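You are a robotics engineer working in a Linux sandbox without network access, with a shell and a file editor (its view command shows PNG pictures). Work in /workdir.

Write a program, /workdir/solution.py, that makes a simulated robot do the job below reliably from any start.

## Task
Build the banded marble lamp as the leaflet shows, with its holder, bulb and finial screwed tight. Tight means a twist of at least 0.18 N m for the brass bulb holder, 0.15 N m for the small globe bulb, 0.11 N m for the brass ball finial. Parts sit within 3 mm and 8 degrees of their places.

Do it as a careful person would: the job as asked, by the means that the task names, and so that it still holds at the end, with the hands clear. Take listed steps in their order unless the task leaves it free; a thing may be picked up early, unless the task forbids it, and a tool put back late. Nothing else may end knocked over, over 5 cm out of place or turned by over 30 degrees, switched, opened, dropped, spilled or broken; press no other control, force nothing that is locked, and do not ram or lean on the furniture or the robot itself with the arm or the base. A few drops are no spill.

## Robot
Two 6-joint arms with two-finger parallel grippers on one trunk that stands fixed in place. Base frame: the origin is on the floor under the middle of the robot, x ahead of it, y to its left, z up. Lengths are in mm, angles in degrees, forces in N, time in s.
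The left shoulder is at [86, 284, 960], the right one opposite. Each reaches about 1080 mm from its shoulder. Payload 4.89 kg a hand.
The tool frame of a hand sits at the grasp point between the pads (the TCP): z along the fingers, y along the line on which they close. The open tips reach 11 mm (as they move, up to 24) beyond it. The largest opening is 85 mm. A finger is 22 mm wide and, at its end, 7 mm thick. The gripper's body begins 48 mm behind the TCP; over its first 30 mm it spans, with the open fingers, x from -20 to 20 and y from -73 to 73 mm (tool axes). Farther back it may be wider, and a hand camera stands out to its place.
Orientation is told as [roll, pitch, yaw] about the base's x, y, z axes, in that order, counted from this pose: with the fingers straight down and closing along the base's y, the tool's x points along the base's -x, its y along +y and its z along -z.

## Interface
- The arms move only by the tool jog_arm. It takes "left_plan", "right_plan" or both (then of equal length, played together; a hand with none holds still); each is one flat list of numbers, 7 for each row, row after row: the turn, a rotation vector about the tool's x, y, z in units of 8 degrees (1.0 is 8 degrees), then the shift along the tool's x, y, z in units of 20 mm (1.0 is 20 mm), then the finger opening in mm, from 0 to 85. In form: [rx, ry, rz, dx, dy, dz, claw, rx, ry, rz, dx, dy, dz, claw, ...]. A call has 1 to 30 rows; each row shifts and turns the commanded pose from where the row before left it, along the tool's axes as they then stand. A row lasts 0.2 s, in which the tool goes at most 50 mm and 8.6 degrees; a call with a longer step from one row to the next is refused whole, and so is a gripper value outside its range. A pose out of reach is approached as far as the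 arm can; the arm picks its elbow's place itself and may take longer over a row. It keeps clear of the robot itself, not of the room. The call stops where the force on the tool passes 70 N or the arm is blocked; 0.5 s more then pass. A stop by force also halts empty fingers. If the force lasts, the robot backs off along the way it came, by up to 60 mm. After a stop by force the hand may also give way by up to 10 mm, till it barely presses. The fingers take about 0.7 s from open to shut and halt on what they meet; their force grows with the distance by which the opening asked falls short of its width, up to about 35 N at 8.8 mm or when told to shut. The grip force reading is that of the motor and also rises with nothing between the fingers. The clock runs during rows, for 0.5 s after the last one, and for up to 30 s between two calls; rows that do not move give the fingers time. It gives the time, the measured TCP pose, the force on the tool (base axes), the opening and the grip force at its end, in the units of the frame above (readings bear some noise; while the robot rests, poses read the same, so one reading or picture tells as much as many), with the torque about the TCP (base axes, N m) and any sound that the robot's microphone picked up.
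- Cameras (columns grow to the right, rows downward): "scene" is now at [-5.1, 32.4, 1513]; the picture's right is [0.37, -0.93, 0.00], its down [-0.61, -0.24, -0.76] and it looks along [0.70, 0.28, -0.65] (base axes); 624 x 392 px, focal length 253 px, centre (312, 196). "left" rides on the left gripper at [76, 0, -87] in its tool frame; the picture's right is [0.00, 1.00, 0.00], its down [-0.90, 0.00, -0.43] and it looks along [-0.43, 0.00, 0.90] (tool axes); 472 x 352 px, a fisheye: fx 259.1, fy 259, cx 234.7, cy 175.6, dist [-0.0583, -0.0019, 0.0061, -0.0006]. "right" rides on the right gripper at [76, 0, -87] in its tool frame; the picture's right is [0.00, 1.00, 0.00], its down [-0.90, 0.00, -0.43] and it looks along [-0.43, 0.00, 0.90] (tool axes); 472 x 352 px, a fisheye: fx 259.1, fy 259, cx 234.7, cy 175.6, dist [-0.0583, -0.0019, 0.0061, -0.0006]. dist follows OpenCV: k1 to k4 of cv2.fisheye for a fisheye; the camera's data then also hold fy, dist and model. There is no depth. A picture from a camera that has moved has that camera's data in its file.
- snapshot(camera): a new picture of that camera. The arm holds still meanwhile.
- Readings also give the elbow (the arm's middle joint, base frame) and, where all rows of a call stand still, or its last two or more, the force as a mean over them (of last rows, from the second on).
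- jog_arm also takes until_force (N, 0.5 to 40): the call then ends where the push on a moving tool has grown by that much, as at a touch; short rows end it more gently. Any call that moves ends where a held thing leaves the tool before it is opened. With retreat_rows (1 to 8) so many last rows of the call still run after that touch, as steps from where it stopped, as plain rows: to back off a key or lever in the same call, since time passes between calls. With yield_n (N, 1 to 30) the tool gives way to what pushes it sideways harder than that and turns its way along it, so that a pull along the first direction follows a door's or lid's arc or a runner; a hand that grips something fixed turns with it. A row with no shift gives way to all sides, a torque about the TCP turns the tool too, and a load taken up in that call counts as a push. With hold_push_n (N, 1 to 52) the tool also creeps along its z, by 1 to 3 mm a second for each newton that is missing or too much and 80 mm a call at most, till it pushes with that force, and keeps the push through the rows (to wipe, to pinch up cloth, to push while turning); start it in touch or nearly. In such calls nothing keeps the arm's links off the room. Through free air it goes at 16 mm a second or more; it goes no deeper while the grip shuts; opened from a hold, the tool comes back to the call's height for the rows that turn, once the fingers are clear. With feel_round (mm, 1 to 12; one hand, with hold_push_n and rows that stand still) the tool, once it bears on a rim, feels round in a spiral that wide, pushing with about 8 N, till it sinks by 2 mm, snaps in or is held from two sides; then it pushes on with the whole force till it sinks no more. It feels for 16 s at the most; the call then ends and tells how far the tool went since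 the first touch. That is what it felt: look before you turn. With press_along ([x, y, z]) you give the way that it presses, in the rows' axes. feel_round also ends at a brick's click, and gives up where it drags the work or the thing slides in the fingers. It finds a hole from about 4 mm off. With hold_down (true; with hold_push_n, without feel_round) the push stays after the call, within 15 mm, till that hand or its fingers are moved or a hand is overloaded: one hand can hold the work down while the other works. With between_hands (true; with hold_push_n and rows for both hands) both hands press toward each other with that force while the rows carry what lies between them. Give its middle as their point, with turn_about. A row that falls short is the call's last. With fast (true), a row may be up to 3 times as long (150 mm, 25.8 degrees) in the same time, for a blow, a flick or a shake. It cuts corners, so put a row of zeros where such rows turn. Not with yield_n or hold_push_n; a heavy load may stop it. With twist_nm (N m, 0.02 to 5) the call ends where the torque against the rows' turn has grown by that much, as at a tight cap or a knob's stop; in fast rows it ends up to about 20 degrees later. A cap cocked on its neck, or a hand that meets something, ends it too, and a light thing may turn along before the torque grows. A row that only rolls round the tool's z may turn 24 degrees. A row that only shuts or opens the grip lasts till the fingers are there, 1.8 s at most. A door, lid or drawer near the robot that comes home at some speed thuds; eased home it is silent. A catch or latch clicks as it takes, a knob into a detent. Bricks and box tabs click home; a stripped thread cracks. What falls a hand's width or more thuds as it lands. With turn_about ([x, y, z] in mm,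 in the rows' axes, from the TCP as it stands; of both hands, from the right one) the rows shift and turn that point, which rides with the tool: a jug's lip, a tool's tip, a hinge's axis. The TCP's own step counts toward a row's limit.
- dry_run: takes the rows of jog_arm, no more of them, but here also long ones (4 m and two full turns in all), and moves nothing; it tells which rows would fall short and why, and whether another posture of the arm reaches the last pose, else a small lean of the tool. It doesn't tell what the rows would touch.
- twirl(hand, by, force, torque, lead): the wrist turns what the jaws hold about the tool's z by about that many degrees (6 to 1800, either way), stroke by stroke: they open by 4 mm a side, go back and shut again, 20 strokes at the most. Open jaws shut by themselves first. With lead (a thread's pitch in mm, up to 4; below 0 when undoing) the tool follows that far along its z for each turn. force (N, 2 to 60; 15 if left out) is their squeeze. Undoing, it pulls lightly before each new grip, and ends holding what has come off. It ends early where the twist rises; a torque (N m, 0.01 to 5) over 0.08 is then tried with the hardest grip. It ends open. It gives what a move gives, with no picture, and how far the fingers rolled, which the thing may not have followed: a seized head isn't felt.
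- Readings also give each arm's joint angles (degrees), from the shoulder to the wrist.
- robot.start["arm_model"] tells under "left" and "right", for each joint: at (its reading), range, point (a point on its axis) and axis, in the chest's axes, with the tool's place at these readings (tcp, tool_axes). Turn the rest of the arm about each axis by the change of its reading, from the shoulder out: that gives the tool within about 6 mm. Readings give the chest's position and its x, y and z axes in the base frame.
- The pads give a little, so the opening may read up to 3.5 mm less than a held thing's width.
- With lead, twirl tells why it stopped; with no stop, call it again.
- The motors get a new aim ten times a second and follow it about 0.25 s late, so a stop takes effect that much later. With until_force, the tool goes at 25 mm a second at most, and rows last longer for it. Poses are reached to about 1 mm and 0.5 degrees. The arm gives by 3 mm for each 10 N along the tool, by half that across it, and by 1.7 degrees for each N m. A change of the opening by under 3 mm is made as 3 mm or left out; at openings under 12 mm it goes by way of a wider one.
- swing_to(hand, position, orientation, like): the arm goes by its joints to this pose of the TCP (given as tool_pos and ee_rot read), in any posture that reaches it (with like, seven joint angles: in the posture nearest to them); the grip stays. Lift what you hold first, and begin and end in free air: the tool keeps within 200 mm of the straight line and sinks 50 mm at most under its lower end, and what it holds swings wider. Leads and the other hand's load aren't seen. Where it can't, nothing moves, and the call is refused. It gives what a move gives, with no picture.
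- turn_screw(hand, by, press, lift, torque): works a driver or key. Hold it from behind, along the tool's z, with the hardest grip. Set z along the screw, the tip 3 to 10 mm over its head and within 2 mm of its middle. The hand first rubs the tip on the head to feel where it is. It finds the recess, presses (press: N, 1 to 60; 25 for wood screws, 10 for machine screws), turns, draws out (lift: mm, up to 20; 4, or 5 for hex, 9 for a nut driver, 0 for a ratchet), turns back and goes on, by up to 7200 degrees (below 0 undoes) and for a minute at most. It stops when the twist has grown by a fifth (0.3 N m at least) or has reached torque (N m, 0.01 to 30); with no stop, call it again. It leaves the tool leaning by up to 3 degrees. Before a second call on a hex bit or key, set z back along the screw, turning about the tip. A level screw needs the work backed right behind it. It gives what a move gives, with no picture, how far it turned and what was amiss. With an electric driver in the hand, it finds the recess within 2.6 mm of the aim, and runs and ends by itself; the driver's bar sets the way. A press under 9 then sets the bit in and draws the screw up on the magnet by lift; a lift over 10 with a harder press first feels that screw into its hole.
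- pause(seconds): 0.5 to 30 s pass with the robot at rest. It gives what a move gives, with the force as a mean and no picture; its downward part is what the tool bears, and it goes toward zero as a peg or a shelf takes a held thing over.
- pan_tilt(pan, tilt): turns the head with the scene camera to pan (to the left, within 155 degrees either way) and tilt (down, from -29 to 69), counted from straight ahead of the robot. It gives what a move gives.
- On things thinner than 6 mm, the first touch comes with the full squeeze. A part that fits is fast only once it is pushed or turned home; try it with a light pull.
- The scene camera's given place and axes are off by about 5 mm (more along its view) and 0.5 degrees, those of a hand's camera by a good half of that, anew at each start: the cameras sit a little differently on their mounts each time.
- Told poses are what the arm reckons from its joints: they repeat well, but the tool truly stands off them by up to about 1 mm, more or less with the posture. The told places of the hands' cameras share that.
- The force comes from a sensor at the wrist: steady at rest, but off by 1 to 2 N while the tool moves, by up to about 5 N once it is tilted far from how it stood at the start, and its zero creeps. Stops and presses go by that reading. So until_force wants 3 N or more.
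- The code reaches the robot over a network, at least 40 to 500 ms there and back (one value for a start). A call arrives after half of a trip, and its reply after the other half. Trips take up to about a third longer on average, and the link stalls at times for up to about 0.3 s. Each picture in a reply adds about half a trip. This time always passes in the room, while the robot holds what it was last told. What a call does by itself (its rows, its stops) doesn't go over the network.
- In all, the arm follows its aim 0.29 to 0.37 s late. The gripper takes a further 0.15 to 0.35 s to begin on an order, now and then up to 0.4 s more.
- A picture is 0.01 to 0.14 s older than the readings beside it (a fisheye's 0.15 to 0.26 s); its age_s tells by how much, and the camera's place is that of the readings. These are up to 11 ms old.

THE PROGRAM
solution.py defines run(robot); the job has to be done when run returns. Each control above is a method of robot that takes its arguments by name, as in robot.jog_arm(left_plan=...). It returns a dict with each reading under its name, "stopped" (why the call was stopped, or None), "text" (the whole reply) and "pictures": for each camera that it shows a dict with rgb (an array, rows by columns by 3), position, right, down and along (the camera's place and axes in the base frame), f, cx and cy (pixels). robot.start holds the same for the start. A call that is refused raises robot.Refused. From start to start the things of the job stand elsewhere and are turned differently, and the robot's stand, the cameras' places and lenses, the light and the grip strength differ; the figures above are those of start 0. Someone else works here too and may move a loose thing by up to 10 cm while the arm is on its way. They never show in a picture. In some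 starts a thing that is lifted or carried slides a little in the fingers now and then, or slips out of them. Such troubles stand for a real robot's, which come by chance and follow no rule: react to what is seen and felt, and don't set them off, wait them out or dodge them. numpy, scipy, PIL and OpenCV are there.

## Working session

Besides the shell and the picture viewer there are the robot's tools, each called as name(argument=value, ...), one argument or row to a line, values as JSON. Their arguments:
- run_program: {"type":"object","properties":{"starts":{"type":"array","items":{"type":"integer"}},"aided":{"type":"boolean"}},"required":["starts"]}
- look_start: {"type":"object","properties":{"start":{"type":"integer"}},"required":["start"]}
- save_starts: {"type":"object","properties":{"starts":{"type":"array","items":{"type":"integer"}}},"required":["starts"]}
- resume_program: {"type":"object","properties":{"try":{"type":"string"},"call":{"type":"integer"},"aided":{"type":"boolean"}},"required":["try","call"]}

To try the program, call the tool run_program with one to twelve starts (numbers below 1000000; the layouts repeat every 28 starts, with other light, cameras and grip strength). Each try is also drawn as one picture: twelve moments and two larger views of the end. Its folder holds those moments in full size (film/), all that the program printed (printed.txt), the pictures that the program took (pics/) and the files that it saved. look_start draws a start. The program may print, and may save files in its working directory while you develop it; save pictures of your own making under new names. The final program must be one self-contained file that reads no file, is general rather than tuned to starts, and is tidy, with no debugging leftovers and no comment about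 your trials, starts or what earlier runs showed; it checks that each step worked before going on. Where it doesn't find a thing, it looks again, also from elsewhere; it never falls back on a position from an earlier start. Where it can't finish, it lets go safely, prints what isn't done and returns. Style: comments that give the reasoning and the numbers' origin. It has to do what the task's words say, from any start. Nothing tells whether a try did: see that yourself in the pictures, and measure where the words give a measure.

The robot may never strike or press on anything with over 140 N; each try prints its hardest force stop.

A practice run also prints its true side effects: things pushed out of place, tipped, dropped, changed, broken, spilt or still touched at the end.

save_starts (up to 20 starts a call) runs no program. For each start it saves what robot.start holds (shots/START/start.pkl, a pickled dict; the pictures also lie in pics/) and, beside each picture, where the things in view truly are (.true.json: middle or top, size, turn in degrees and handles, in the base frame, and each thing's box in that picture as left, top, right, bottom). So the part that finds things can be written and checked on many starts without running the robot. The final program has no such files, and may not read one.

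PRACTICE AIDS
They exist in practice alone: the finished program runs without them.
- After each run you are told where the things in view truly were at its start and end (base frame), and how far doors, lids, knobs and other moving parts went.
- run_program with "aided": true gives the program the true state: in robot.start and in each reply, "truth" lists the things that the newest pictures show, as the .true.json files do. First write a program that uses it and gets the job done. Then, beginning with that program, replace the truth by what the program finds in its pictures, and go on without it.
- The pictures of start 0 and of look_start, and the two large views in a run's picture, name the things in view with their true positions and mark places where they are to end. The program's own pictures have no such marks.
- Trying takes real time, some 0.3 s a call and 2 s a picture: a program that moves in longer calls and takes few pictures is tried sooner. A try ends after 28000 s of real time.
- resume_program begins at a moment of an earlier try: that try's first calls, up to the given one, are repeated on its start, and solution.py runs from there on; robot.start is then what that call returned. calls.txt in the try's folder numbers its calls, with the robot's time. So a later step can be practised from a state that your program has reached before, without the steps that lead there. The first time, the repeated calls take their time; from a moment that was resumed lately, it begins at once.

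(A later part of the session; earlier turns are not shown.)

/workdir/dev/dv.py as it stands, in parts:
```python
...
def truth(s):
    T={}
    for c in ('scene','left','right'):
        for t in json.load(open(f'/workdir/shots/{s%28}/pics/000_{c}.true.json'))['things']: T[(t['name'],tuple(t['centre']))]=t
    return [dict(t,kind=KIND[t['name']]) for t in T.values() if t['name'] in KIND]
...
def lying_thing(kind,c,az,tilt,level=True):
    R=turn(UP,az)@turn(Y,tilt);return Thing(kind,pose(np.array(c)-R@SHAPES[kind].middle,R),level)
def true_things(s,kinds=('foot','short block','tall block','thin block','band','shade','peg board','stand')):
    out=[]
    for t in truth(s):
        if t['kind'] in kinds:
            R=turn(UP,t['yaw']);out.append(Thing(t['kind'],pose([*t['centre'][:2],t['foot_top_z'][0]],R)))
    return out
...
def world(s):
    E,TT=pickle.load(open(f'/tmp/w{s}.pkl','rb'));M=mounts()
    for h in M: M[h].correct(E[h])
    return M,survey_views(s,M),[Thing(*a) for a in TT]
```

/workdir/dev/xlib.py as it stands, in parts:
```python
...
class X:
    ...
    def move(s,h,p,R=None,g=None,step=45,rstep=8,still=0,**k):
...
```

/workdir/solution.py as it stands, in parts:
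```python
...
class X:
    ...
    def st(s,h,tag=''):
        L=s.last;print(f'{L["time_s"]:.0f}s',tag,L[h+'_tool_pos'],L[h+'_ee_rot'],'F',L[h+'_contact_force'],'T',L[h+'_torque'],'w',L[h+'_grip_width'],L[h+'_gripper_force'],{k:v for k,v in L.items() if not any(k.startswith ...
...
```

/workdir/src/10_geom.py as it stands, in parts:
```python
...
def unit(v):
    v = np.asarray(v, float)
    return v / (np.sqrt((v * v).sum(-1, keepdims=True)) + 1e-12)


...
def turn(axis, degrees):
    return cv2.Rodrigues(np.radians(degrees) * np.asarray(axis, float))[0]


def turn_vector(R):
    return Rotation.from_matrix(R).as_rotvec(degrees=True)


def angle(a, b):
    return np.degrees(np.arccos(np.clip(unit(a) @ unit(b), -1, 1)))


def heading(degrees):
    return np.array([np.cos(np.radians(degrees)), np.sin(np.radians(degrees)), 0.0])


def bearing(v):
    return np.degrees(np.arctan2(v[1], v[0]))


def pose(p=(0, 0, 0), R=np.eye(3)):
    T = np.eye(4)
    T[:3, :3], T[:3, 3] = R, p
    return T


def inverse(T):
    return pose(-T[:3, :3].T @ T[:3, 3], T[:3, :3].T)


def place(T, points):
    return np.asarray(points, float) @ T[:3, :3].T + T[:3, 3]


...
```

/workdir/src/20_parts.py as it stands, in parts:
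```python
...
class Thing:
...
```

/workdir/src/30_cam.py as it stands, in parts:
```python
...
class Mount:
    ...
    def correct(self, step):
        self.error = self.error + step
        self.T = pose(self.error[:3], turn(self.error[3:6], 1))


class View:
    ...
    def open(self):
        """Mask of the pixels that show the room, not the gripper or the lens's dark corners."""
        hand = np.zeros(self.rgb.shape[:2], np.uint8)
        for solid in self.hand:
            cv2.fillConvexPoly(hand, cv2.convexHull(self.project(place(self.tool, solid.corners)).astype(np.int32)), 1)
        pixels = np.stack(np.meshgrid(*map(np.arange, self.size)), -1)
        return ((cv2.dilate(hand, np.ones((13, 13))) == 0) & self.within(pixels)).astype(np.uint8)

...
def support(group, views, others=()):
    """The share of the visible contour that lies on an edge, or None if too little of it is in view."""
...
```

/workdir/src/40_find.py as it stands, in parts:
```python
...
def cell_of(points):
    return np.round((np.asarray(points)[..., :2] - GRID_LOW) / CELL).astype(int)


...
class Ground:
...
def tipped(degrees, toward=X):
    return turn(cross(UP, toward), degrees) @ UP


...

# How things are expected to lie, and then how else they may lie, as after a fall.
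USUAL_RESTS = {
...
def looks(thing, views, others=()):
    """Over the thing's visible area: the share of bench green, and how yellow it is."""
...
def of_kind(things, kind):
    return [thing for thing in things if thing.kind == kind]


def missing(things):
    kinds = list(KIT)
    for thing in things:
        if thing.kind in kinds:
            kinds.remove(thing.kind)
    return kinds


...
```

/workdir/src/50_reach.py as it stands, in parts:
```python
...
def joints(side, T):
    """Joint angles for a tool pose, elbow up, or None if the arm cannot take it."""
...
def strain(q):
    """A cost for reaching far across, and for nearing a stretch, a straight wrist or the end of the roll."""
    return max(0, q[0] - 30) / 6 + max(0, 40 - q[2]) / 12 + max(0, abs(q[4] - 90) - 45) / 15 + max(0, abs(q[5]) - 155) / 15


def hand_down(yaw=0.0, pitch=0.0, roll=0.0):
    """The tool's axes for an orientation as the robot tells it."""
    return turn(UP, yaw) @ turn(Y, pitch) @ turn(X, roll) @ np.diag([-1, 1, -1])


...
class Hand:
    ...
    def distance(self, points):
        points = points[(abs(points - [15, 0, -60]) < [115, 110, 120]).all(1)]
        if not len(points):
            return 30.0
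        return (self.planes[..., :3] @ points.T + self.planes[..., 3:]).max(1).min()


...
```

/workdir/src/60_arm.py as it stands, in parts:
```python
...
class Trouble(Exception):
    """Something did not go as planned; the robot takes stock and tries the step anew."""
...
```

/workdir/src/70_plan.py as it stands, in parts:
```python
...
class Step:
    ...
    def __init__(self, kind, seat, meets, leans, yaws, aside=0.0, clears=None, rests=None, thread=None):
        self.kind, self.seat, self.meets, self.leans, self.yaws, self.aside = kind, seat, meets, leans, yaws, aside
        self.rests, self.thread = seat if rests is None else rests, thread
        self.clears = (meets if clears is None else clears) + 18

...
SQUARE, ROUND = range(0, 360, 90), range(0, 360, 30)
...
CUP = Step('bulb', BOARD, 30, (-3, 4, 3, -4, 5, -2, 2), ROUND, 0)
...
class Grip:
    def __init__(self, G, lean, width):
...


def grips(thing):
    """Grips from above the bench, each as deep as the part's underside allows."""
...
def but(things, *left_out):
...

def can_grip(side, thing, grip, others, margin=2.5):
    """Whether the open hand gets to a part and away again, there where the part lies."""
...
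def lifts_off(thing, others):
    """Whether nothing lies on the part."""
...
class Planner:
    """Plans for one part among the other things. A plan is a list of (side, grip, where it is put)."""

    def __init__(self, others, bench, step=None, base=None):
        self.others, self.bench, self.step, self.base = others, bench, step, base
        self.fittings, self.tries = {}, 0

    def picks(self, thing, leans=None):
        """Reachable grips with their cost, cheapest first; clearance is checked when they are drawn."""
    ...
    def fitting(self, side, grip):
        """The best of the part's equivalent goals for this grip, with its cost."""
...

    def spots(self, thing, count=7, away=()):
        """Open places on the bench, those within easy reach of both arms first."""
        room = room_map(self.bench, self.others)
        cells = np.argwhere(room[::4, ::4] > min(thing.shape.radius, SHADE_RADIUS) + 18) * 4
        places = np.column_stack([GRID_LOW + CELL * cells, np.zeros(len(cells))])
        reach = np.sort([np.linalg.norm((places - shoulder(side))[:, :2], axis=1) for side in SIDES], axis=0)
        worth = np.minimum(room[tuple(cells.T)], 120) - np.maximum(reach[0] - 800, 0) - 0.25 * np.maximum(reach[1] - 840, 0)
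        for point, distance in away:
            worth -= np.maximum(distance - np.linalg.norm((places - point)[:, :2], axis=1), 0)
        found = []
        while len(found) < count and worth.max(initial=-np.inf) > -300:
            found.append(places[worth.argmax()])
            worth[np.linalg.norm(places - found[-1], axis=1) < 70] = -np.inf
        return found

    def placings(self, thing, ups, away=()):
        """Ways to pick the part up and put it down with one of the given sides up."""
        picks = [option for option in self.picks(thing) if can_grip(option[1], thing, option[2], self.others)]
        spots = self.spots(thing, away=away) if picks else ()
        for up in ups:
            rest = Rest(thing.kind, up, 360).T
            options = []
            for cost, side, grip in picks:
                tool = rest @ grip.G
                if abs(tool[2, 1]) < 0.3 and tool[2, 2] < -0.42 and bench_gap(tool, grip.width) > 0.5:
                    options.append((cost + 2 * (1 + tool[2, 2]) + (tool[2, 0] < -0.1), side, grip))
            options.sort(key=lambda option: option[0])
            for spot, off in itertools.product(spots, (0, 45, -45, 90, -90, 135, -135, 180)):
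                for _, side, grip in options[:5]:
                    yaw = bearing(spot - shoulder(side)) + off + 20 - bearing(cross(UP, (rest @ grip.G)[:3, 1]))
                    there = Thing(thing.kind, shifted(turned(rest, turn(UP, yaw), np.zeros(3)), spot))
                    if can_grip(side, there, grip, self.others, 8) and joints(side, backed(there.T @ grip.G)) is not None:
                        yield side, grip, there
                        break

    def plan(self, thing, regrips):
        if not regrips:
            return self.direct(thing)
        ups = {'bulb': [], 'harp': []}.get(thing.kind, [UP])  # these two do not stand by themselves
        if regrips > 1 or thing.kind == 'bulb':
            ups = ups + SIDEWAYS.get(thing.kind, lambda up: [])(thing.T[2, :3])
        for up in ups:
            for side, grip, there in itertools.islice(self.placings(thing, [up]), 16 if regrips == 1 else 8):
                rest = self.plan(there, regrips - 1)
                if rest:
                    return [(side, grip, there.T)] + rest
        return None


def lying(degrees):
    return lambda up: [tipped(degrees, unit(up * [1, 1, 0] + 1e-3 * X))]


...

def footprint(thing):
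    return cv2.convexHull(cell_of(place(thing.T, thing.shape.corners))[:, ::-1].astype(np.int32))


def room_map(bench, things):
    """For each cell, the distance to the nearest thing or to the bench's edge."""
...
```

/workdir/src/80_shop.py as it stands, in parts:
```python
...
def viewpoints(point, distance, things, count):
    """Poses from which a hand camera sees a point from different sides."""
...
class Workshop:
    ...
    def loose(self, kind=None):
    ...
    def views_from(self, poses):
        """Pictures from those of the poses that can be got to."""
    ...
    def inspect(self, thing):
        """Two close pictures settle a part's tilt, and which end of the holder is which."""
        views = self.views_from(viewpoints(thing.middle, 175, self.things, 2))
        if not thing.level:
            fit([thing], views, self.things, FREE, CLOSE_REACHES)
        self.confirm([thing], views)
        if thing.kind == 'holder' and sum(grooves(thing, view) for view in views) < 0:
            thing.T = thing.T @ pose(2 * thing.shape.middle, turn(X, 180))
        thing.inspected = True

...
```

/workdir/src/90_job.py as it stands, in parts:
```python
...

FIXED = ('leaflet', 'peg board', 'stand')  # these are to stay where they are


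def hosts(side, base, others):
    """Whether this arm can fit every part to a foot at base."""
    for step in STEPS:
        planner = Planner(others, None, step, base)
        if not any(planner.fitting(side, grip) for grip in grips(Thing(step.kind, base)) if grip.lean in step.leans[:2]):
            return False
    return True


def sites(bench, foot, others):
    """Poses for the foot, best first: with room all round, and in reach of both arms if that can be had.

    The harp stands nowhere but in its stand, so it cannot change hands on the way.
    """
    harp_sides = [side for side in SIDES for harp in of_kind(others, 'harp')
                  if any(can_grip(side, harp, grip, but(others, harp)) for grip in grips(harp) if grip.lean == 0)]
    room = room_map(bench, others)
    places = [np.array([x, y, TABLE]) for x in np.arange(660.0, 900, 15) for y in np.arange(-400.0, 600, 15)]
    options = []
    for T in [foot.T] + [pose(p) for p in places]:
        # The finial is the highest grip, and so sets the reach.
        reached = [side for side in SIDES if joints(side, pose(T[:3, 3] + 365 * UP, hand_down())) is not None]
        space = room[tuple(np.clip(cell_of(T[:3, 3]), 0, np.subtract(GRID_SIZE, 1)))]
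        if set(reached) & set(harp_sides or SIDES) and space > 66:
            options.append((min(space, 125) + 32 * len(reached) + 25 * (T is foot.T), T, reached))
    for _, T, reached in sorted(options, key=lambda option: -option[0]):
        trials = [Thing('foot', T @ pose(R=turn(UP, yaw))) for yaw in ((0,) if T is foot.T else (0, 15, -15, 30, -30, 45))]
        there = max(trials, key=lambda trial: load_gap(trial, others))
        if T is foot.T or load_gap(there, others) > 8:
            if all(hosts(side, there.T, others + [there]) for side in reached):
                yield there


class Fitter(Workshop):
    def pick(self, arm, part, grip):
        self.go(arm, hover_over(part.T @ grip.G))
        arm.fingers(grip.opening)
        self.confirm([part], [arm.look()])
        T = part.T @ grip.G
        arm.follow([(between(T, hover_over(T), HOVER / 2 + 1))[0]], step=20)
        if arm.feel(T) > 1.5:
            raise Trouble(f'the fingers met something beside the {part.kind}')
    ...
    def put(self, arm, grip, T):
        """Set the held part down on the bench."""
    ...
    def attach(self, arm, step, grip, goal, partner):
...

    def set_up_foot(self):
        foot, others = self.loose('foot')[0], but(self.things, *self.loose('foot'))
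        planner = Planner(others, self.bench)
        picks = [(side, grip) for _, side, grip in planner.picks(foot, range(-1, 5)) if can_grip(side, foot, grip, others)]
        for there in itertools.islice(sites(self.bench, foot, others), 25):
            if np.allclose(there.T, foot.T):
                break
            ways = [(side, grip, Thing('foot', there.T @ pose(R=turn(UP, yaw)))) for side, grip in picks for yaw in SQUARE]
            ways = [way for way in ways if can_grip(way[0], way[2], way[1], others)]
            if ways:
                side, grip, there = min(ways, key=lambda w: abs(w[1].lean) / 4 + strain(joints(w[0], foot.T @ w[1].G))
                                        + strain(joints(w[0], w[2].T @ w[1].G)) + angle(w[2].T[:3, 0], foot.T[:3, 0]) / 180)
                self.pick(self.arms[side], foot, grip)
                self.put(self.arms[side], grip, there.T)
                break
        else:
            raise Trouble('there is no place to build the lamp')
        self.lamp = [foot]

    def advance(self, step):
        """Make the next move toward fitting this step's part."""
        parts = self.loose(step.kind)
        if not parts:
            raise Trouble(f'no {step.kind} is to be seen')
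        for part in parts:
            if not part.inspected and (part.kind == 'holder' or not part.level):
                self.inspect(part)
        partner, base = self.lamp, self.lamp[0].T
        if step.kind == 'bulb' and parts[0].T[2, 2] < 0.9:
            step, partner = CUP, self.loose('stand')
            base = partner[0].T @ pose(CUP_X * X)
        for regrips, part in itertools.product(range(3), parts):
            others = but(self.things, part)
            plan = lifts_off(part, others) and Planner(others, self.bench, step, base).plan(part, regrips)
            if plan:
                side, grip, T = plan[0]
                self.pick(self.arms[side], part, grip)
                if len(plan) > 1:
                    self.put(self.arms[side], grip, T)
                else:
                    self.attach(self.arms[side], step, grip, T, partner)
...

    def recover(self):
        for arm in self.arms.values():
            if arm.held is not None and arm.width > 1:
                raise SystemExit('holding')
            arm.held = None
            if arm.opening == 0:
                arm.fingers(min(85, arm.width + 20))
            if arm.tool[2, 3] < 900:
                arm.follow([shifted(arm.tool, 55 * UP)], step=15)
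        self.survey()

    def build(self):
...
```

View /tmp/m.png

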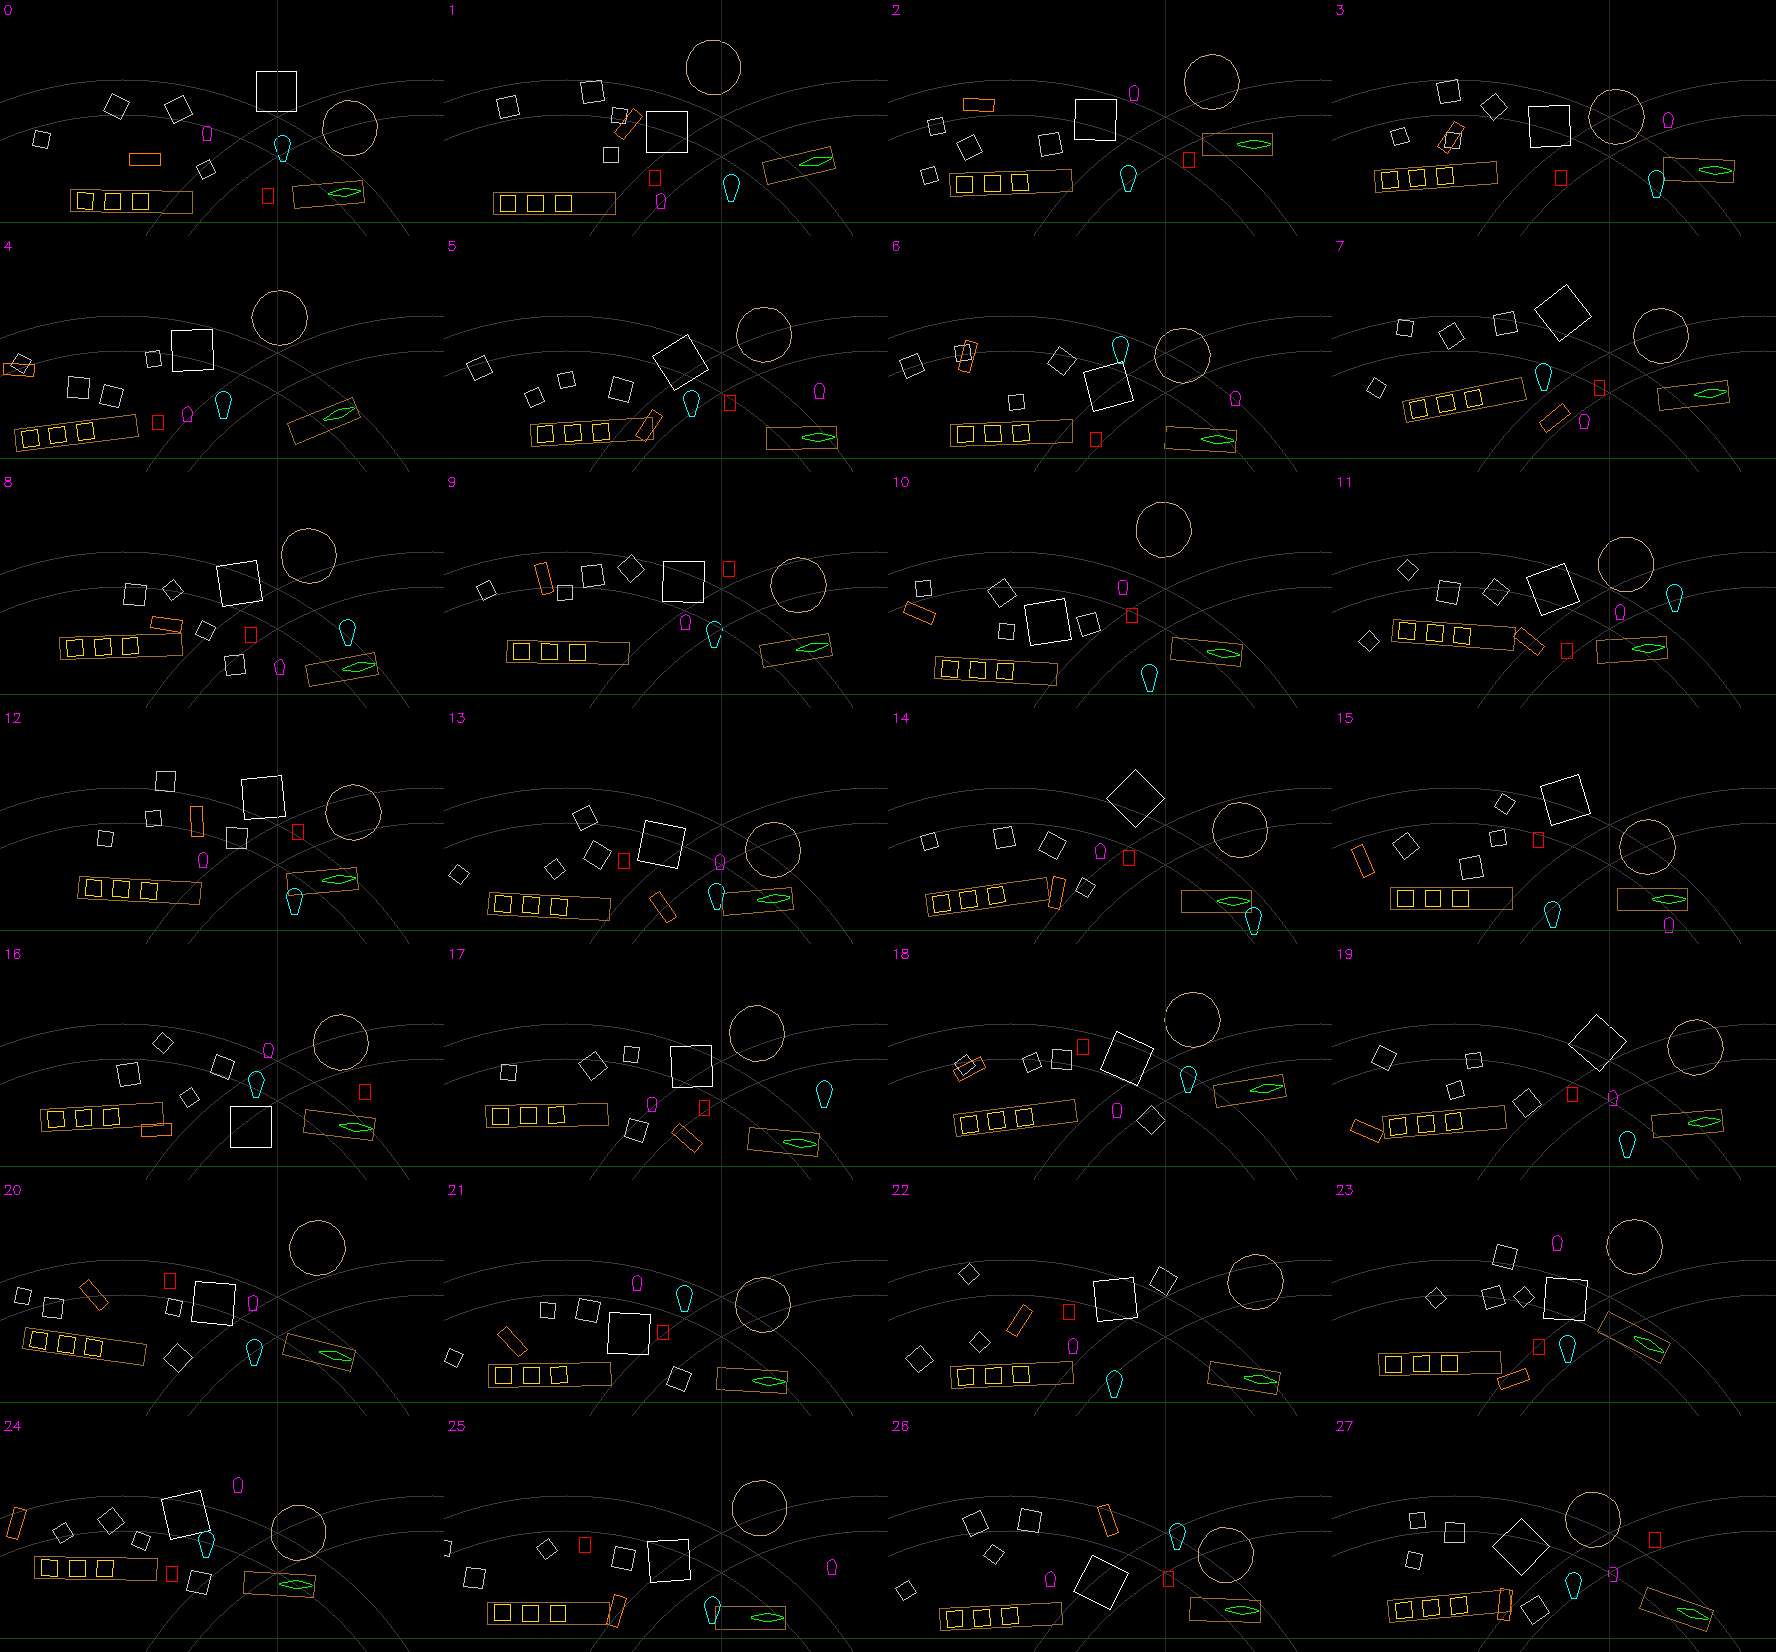

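```bash
cd /workdir; python3 - <<'E'
p='src/90_job.py';s=open(p).read()
a=s.index('def sites(');b=s.index('class Fitter')
s=s[:a]+'''def gap_to(site, thing):
    return site.shape.distance(place(inverse(site.T) @ thing.T, thing.shape.skin)).min()


def in_the_way(site, others, gap=16.0):
    return [thing for thing in others if thing.kind not in FIXED + ('harp',) and gap_to(site, thing) < gap]


def sites(bench, foot, others):
    """Poses for the foot within reach of both arms, since neither reaches all the parts. The best come first."""
    fixed = [thing for thing in others if thing.kind in FIXED]
    room = room_map(bench, fixed)
    options = []
    for T in [foot.T] + [pose((x, y, TABLE)) for x in range(670, 790, 12) for y in range(-144, 150, 12)]:
        # The finial is the highest grip, and so sets the reach.
        angles = [joints(side, pose(T[:3, 3] + 365 * UP, hand_down())) for side in SIDES]
        if all(q is not None for q in angles):
            site = Thing('foot', T)
            # What lies on its side has to be picked up and stood upright in any case.
            moves = sum(0.1 if thing.kind in SCREWED else 1 for thing in in_the_way(site, others)) + (T is not foot.T)
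            if room[tuple(cell_of(T[:3, 3]))] > 64 and all(gap_to(site, thing) > 8 for thing in fixed):
                options.append((moves + max(map(strain, angles)) / 2 - min(room[tuple(cell_of(T[:3, 3]))], 130) / 25, site))
    for _, site in sorted(options, key=lambda option: option[0]):
        if all(hosts(side, site.T, but(others, *in_the_way(site, others)) + [site]) for side in SIDES):
            yield site


'''+s[b:]
s=s.replace("FIXED = ('leaflet', 'peg board', 'stand')  # these are to stay where they are","FIXED = ('leaflet', 'peg board', 'stand')  # these are to stay where they are\nSCREWED = ('holder', 'bulb', 'finial')")
a=s.index('    def set_up_foot');b=s.index('    def recover')
s=s[:a]+'''    def set_up_foot(self):
        """Make the next move toward standing the foot where both arms can work on it."""
        foot = self.loose('foot')[0]
        others = but(self.things, foot)
        for site in itertools.islice(sites(self.bench, foot, others), 20):
            # A part lying near the lamp would leave the leaning hand no room.
            lying_near = [thing for thing in in_the_way(site, others, 65) if thing.kind in SCREWED and thing.T[2, 2] < 0.9]
            if any(self.shift_aside(thing, [(site.middle, 190)]) for thing in in_the_way(site, others) + lying_near):
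                return
            if not in_the_way(site, others, 8) and (site.T is foot.T or self.move_foot(foot, site, others)):
                self.lamp = [foot]
                return
        raise Trouble('there is no place to build the lamp')

    def move_foot(self, foot, site, others):
        """Carry the foot by its rod, under which its weight hangs plumb."""
        ways = []
        for cost, side, grip in Planner(others, self.bench).picks(foot, range(-2, 5)):
            for yaw in SQUARE if can_grip(side, foot, grip, others) else ():
                there = Thing('foot', site.T @ pose(R=turn(UP, yaw)))
                if can_grip(side, there, grip, others):
                    ways.append((cost + strain(joints(side, there.T @ grip.G)) + abs(grip.lean - 1) / 4
                                 + angle(there.T[:3, 0], foot.T[:3, 0]) / 180, side, grip, there.T))
        if ways:
            _, side, grip, T = min(ways, key=lambda way: way[0])
            self.pick(self.arms[side], foot, grip)
            self.put(self.arms[side], grip, T)
        return bool(ways)

    def planner(self, step, part, without=()):
        base = self.loose('stand')[0].T @ pose(CUP_X * X) if step is CUP else self.lamp[0].T
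        return Planner(but(self.things, part, *without), self.bench, step, base, [(foot.middle, 190) for foot in self.lamp[:1]])

    def begin(self, step, part, regrips):
        """Carry out the first move of a plan with so many regrips, if there is such a plan."""
        plan = lifts_off(part, but(self.things, part)) and self.planner(step, part).plan(part, regrips)
        if plan:
            side, grip, T = plan[0]
            self.pick(self.arms[side], part, grip)
            if regrips:
                self.put(self.arms[side], grip, T)
            elif step is CUP:
                self.attach(self.arms[side], step, grip, T, self.loose('stand'))
            else:
                self.attach(self.arms[side], step, grip, T, self.lamp)
                self.lamp.append(part)
        return bool(plan)

    def advance(self, step):
        """Make the next move toward fitting this step's part."""
        parts = self.loose(step.kind)
        if not parts:
            raise Trouble(f'no {step.kind} is to be seen')
        for part in parts:
            self.inspect(part)
        if step.kind == 'bulb' and parts[0].T[2, 2] < 0.9:
            step = CUP
        if not any(self.begin(step, part, regrips) for regrips in range(3) for part in parts):
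            self.make_room(step, parts)

    def make_room(self, step, parts):
        """Move a loose neighbour that keeps the hand from a part."""
        pairs = [(part, other) for part in parts for other in but(self.loose(), part)
                 if other.kind not in FIXED + ('harp',) and np.linalg.norm(other.middle - part.middle) < 130 + other.shape.radius]
        for part, other in sorted(pairs, key=lambda pair: np.linalg.norm(pair[0].middle - pair[1].middle)):
            planner = self.planner(step, part, [other])
            if lifts_off(part, planner.others) and (planner.plan(part, 0) or planner.plan(part, 1)):
                if self.shift_aside(other, planner.away + [(part.middle, 170)]):
                    return
        raise Trouble(f'no grip on the {step.kind} is free')

    def shift_aside(self, thing, away):
        """Put a thing elsewhere, upright if that can be had in one move."""
        others = but(self.things, thing)
        if not lifts_off(thing, others):
            return False
        self.inspect(thing)
        if thing.kind == 'bulb' and thing.T[2, 2] < 0.9 and self.begin(CUP, thing, 0):
            return True
        for side, grip, there in Planner(others, self.bench, away=away).placings(thing, ways_up(thing)):
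            self.pick(self.arms[side], thing, grip)
            self.put(self.arms[side], grip, there.T)
            return True
        return False

'''+s[b:]
open(p,'w').write(s)

p='src/80_shop.py';s=open(p).read()
s=s.replace('''        views = self.views_from(viewpoints(thing.middle, 175, self.things, 2))
''','''        if thing.inspected or thing.level and thing.kind != 'holder':
            return
        views = self.views_from(viewpoints(thing.middle, 175, self.things, 2))
''')
open(p,'w').write(s)

p='src/70_plan.py';s=open(p).read()
s=s.replace('''    def __init__(self, others, bench, step=None, base=None):
        self.others, self.bench, self.step, self.base = others, bench, step, base
        self.fittings, self.tries = {}, 0
''','''    def __init__(self, others, bench, step=None, base=None, away=()):
        self.others, self.bench, self.step, self.base = others, bench, step, base
        self.away = away  # points, and how far from them things had better be put down
        self.fittings = {}
''')
s=s.replace("def spots(self, thing, count=7, away=()):","def spots(self, thing, count=7):").replace("for point, distance in away:","for point, distance in self.away:")
s=s.replace("            worth -= np.maximum(distance - np.linalg.norm((places - point)[:, :2], axis=1), 0)","            worth -= 3 * np.maximum(distance - np.linalg.norm((places - point)[:, :2], axis=1), 0)")
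s=s.replace("def placings(self, thing, ups, away=()):","def placings(self, thing, ups):").replace("self.spots(thing, away=away)","self.spots(thing)")
a=s.index("        ups = {'bulb': []");b=s.index("            for side, grip, there in itertools.islice")
s=s[:a]+"        for up in ways_up(thing)[:None if regrips > 1 else 1]:\n"+s[b:]
a=s.index("def lying(");b=s.index("def footprint")
s=s[:a]+'''def ways_up(thing):
    """The sides of a part that can be up when it is put down: upright first, then on the way to that."""
    upright = [] if thing.kind in ('bulb', 'harp') else [UP]  # these two do not stand by themselves
    if thing.kind in ON_ITS_SIDE:
        across = [heading(yaw) for yaw in SQUARE] if 'block' in thing.kind else [unit(thing.T[2, :3] * [1, 1, 0] + 1e-3 * X)]
        return upright + [tipped(ON_ITS_SIDE[thing.kind], toward) for toward in across]
    return upright


'''+s[b:]
open(p,'w').write(s)
p='src/40_find.py';s=open(p).read()
s=s.replace('''# How things are expected to lie''','''# How far a part's axis is from plumb when it lies on its side; tapers make this differ from 90 degrees.
ON_ITS_SIDE = {'holder': 90, 'finial': 83, 'bulb': 78, 'short block': 104, 'tall block': 82}

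# How things are expected to lie''')
open(p,'w').write(s)
E
cd dev; cat > t20.py <<'E'
from dv import *
for s in range(28):
    M,V,TH=world(0) if s==0 else (M,V,TH)
    if s==0:bench=Ground(V).bench
    TH=true_things(s,('foot','short block','tall block','thin block','band','shade','peg board','stand','saddle','harp'))
    TH+=[lying_thing(t['kind'],t['centre'],0,90) for t in truth(s) if t['kind'] in('holder','bulb','finial')]
    foot=of_kind(TH,'foot')[0];o=but(TH,foot);t0=time.time()
    S=next(sites(bench,foot,o),None)
    print(s,'foot',foot.T[:2,3],'site',S and (S.T[:2,3],[round(gap_to(S,t)) for t in o if t.kind in FIXED],[t.kind for t in in_the_way(S,o)]),f'{time.time()-t0:.1f}s')
E
python3 t20.py
```

```text
0 foot [953.   3.] site (array([706.,  60.]), [45, 115], ['holder', 'bulb']) 0.7s
1 foot [844. 147.] site (array([730.,  12.]), [220, 68], ['bulb']) 0.6s
2 foot [876. 189.] site (array([730.,  24.]), [173, 68], ['bulb']) 0.6s
3 foot [859. 161.] site (array([730.,   0.]), [90, 247], []) 0.5s
4 foot [891. 230.] site (array([694.,  72.]), [250, 43], ['bulb']) 0.7s
5 foot [858. 110.] site (array([730.,   0.]), [66, 130], ['holder', 'bulb']) 0.4s
6 foot [793. 155.] site (array([682.,  84.]), [28, 111], []) 1.0s
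7 foot [993. 126.] site (array([730.,   0.]), [74, 170], ['holder', 'finial']) 0.6s
8 foot [899. 103.] site (array([742.,  12.]), [189, 33], ['holder', 'finial']) 1.1s
9 foot [903. 103.] site (array([730.,  24.]), [171, 72], ['bulb', 'finial']) 0.7s
10 foot [794. 318.] site (array([694.,  72.]), [30, 165], ['bulb']) 0.9s
11 foot [882. 152.] site (array([670., 108.]), [18, 92], ['saddle', 'holder']) 0.8s
12 foot [957.  39.] site (array([694.,  60.]), [92, 30], []) 0.8s
13 foot [831. 162.] site (array([682.,  84.]), [29, 160], ['saddle', 'bulb']) 0.7s
14 foot [956.  81.] site (array([706.,  60.]), [48, 199], ['holder']) 0.6s
15 foot [952. 119.] site (array([694.,  72.]), [135, 38], ['bulb']) 0.5s
16 foot [706.  72.] site (array([718.,  48.]), [62, 205], ['bulb']) 0.7s
17 foot [869.  80.] site (array([718.,  36.]), [51, 216], ['saddle', 'holder']) 1.0s
18 foot [890. 104.] site (array([730.,   0.]), [74, 184], ['short block', 'bulb']) 0.5s
19 foot [932.  32.] site (array([730.,  12.]), [71, 212], ['bulb', 'finial']) 0.7s
20 foot [867. 172.] site (array([694.,  72.]), [30, 227], ['bulb']) 0.8s
21 foot [784. 250.] site (array([682.,  96.]), [28, 148], ['tall block']) 0.8s
22 foot [877. 135.] site (array([730.,   0.]), [194, 57], []) 0.8s
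23 foot [878. 119.] site (array([694.,  48.]), [190, 17], ['bulb']) 0.8s
24 foot [933. 248.] site None 0.4s
25 foot [809. 141.] site (array([682.,  96.]), [151, 25], ['bulb']) 0.7s
26 foot [750. 174.] site (array([718.,  48.]), [59, 176], ['holder']) 0.6s
27 foot [846. 239.] site (array([718.,  24.]), [51, 186], ['bulb', 'finial']) 0.8s
```

```bash
cd /workdir; python3 - <<'E'
p='src/90_job.py';s=open(p).read()
a=s.index('def hosts(');b=s.index('def gap_to')
s=s[:a]+'''def reaches(side, point):
    """Whether the hand gets to a point while pointing straight down."""
    return joints(side, pose(point, hand_down())) is not None


def hosts(side, step, base, others):
    """Whether this arm can fit the step's part to a foot at base."""
    planner = Planner(others, None, step, base)
    return any(planner.fitting(side, grip) for grip in grips(Thing(step.kind, base)) if grip.lean in step.leans[:2])


'''+s[b:]
a=s.index('def sites(');b=s.index('class Fitter')
s=s[:a]+'''def sites(bench, foot, others):
    """Poses for the foot, those first that leave room around it and take the fewest extra moves."""
    fixed = [thing for thing in others if thing.kind in FIXED]
    room = room_map(bench, fixed)
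    fetchers = {thing: {side for side in SIDES if reaches(side, thing.middle + HOVER * UP)} or set(SIDES) for thing in others}
    options = []
    for T in [foot.T] + [pose((x, y, TABLE)) for x in range(670, 860, 12) for y in range(-300, 350, 12)]:
        site, space = Thing('foot', T), room[tuple(np.clip(cell_of(T[:3, 3]), 0, np.subtract(GRID_SIZE, 1)))]
        if space < 64 or any(gap_to(site, thing) < 8 for thing in fixed):
            continue
        # The hand is highest with the harp, and for the parts up to the bulb never above 280 mm.
        high, low = ({side for side in SIDES if reaches(side, T[:3, 3] + height * UP)} for height in (380, 280))
        fitters = {step.kind: high if step.kind in ('harp', 'shade', 'finial') else low for step in STEPS}
        handed_over = [thing.kind for thing in others if thing.kind in fitters and not fetchers[thing] & fitters[thing.kind]]
        if high and 'harp' not in handed_over:  # it stands nowhere but in its stand
            # What lies on its side has to be picked up and stood upright in any case.
            moves = sum(0.1 if thing.kind in SCREWED else 1 for thing in in_the_way(site, others))
            moves += len(handed_over) + (T is not foot.T) - 0.5 * (len(high) + len(low))
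            options.append((moves - min(space, 130) / 25, site, fitters))
    for _, site, fitters in sorted(options, key=lambda option: option[0]):
        staying = but(others, *in_the_way(site, others)) + [site]
        if all(hosts(side, step, site.T, staying) for step in STEPS for side in fitters[step.kind]):
            yield site


'''+s[b:]
s=s.replace('''def gap_to(site, thing):
''','''def gap_to(site, thing):
    if np.linalg.norm(thing.middle - site.middle) > thing.shape.radius + 170:
        return np.inf
''')
open(p,'w').write(s)
E
cd dev; sed -i 's/round(gap_to(S,t))/round(min(999,gap_to(S,t)))/' t20.py; python3 t20.py | cut -c1-150
cat > harness.py <<'E'


# ---------------- dev harness (not in the final file) ----------------
import pickle, time, os, traceback, json
np.set_printoptions(precision=1, suppress=True, linewidth=200)
KIND={'marble lamp foot':'foot','short marble block':'short block','brass band':'band','thin marble block':'thin block','tall marble block':'tall block','harp saddle':'saddle','brass lamp harp':'harp','small lampshade':'shade','brass bulb holder':'holder','small globe bulb':'bulb','brass ball finial':'finial','oak parts stand':'stand','oak peg board':'peg board'}
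class Dev:
    n=0;job=None;log=None;truth=[];looks=[];t=0
def note(*a):
    Dev.log.write(f'[{Dev.n} {Dev.t:.0f}s] '+' '.join(str(x) for x in a)+'\n');Dev.log.flush()
class Spy:
    def __init__(s,r): s.r=r;s.start=r.start;s.Refused=r.Refused
    def __getattr__(s,name):
        def f(**k):
            try: o=getattr(s.r,name)(**k)
            except s.r.Refused as e: note('REFUSED',name,e);raise
            Dev.n+=1
            if o.get('truth'): Dev.truth=o['truth']
            if name!='snapshot':
                Dev.t=o['time_s'];h='left' if 'left_plan' in k or k.get('hand')=='left' else 'right'
                opt={a:(np.round(b,2).tolist() if a!='hand' else b) for a,b in k.items() if 'plan' not in a}
                note('   ',name[:5],h[0],len(k.get(h+'_plan',[]))//7,opt or '',o[h+'_tool_pos'],o[h+'_ee_rot'],'F',o[h+'_contact_force'],'T',o[h+'_torque'],'w',o[h+'_grip_width'],(o['stopped'] or '')[:400 if name=='twirl' else 75],
                  {a:v for a,v in o.items() if not a.startswith(('left_','right_','chest','head','time','text','truth','pictures','stopped'))} or '')
            return o
        return f
def state(j):
    ix={id(t):i for i,t in enumerate(j.things)}
    return dict(n=Dev.n,things=[dict(kind=t.kind,T=t.T,level=t.level,inspected=t.inspected) for t in j.things],lamp=[ix[id(t)] for t in j.lamp],bench=None if j.bench is None else np.packbits(j.bench),
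      arms={h:(a.mount.error,a.opening,ix.get(id(a.held)),a.in_hand) for h,a in j.arms.items()})
def restore(j,S):
    Dev.n=S['n'];j.things=[]
    for d in S['things']:
        t=Thing(d['kind'],d['T'],d['level']);t.inspected=d['inspected'];j.things.append(t)
    j.lamp=[j.things[i] for i in S['lamp']];j.bench=None if S['bench'] is None else np.unpackbits(S['bench']).reshape(GRID_SIZE)
    for h,(e,o,i,H) in S['arms'].items():
        a=j.arms[h];a.mount.correct(e-a.mount.error);a.opening=o;a.held=None if i is None else j.things[i];a.in_hand=H
def err(t):
    c=[a for a in Dev.truth if KIND.get(a['name'])==t.kind]
    if not c: return ''
    a=min(c,key=lambda a:np.linalg.norm(t.middle-a['centre']))
    return f"err {t.middle-a['centre']} tilt {angle(t.T[:3,2],UP):.0f}/{a['tilt']} yaw {(bearing(t.T[:3,0])-a['yaw']+45)%90-45:.1f}"
def wrap(cls,name,before=None,after=None):
    f=getattr(cls,name)
    def g(s,*a,**k):
        x=before(s,*a,**k) if before else None
        try: r=f(s,*a,**k)
        except Trouble as e:
            if name in('confirm','see_held'): after(s,x,None,*a,**k)
            raise
        if after: after(s,x,r,*a,**k)
        return r
    setattr(cls,name,g)
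def install():
    def looked(s,x,v):
        pickle.dump(dict(state(Dev.job),side=s.side,tool=v.tool,opening=v.opening,jpg=cv2.imencode('.png',v.rgb)[1],cam=dict(f=v.focal[0],fy=v.focal[1],cx=v.centre[0],cy=v.centre[1],dist=v.dist),truth=Dev.truth,bench=None),Dev.looks);Dev.looks.flush();note('    look')
    wrap(Arm,'look',None,looked)
    def ck(s,*a,**k):
        pickle.dump(state(s),open(f'ck{Dev.n}.pkl','wb'));note('CKPT',len(s.lamp),getattr(a[0],'kind','') if a else '',f'cpu {time.process_time():.0f}')
    wrap(Fitter,'advance',ck);wrap(Fitter,'set_up_foot',ck);wrap(Fitter,'recover',ck)
    wrap(Fitter,'pick',lambda s,a,p,g:note('PICK',p.kind,a.side,'lean',g.lean,'w',g.width,p.middle))
    wrap(Fitter,'put',lambda s,a,g,T:note('PUT',T[:3,3],T[2,:3]))
    wrap(Fitter,'mate',lambda s,a,st,*r:note('MATE',st.kind),lambda s,x,r,*a:note('  reached',r))
    wrap(Workshop,'confirm',lambda s,g,v:g[0].T,lambda s,x,r,g,v:note('  confirm',g[0].kind,len(g),'moved',g[0].T[:3,3]-x[:3,3],turn_vector(g[0].T[:3,:3]@x[:3,:3].T),'sup',round(support(g,v,s.things) or 0,2),err(g[0]),err(g[-1]) if len(g)>1 else ''))
    wrap(Workshop,'see_held',lambda s,a,v:(a.held.T,support([a.held],[v],s.things)),lambda s,x,r,a,v:note('  held moved',a.held.middle-place(x[0],a.held.shape.middle),turn_vector(a.held.T[:3,:3]@x[0][:3,:3].T),'sup',round(x[1] or 0,2),round(r or 0,2),err(a.held)))
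    wrap(Workshop,'survey',None,lambda s,x,r:note('SURVEY missing',missing(s.things),[(t.kind,round(t.score,2)) for t in s.things],{h:a.mount.error for h,a in s.arms.items()}))
    old=Trouble.__init__
    Trouble.__init__=lambda s,m:(old(s,m),note('TROUBLE',m))[0]
def run(robot):
    Dev.log=open('log.txt','w');Dev.looks=open('looks.pkl','wb');install()
    Dev.job=j=Fitter(Spy(robot))
    if RESUME: restore(j,pickle.load(open(RESUME,'rb')))
    try: MAIN(j)
    except BaseException: print(traceback.format_exc()[-900:]);note(traceback.format_exc())
    print('lamp',len(j.lamp),f'{Dev.t:.0f}s cpu {time.process_time():.0f}')
RESUME=None
def MAIN(j): j.build()
E
cat > build.sh <<'E'
#!/bin/bash
# build.sh final | build.sh [resume ckpt|-] [extra.py]
cd /workdir
if [ "$1" = final ]; then cat src/*.py > solution.py; exit; fi
cat src/*.py dev/harness.py > solution.py
[ -n "$1" ] && [ "$1" != - ] && echo "RESUME='/workdir/runs/$1'" >> solution.py
[ -n "$2" ] && cat dev/$2 >> solution.py
python3 -m py_compile solution.py && echo built
E
chmod +x build.sh; ./build.sh
```

```text
0 foot [953.   3.] site (array([706.,  60.]), [45, 999], ['holder', 'bulb']) 1.2s
1 foot [844. 147.] site (array([730.,  12.]), [999, 68], ['bulb']) 0.7s
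2 foot [876. 189.] site (array([730.,  24.]), [999, 68], ['bulb']) 0.7s
3 foot [859. 161.] site (array([730., -12.]), [78, 999], []) 0.7s
4 foot [891. 230.] site (array([742.,  96.]), [999, 67], ['bulb']) 0.9s
5 foot [858. 110.] site (array([742.,   0.]), [66, 999], ['holder', 'bulb']) 0.9s
6 foot [793. 155.] site (array([682.,  84.]), [28, 999], []) 1.2s
7 foot [993. 126.] site (array([742.,   0.]), [74, 999], ['holder', 'finial']) 0.6s
8 foot [899. 103.] site (array([778.,  48.]), [999, 69], ['holder']) 0.8s
9 foot [903. 103.] site (array([730.,  24.]), [999, 72], ['bulb', 'finial']) 0.6s
10 foot [794. 318.] site (array([794., 318.]), [999, 38], []) 0.7s
11 foot [882. 152.] site (array([706., 144.]), [53, 56], ['saddle', 'holder']) 0.6s
12 foot [957.  39.] site (array([694.,  72.]), [80, 42], []) 0.8s
13 foot [831. 162.] site (array([778., 108.]), [53, 999], []) 0.9s
14 foot [956.  81.] site (array([706.,  60.]), [48, 999], ['holder']) 0.9s
15 foot [952. 119.] site (array([694.,  72.]), [999, 38], ['bulb']) 0.8s
16 foot [706.  72.] site (array([742.,  60.]), [74, 999], ['bulb']) 0.9s
17 foot [869.  80.] site (array([742.,  48.]), [63, 999], ['saddle', 'holder']) 1.0s
18 foot [890. 104.] site (array([730.,  24.]), [98, 999], ['short block']) 0.6s
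19 foot [932.  32.] site (array([742.,  12.]), [71, 999], ['bulb', 'finial']) 0.7s
20 foot [867. 172.] site (array([730., 108.]), [66, 999], ['bulb']) 0.9s
21 foot [784. 250.] site (array([826., 252.]), [999, 65], []) 0.8s
22 foot [877. 135.] site (array([742.,  12.]), [999, 69], []) 0.9s
23 foot [878. 119.] site (array([766., 168.]), [70, 82], ['holder', 'bulb']) 0.7s
24 foot [933. 248.] site (array([ 682., -168.]), [999, 13], []) 0.7s
25 foot [809. 141.] site (array([809., 141.]), [999, 999], []) 0.9s
26 foot [750. 174.] site (array([718.,  48.]), [59, 999], ['holder']) 0.9s
27 foot [846. 239.] site (array([742.,  84.]), [999, 999], ['bulb']) 1.0s
built
```

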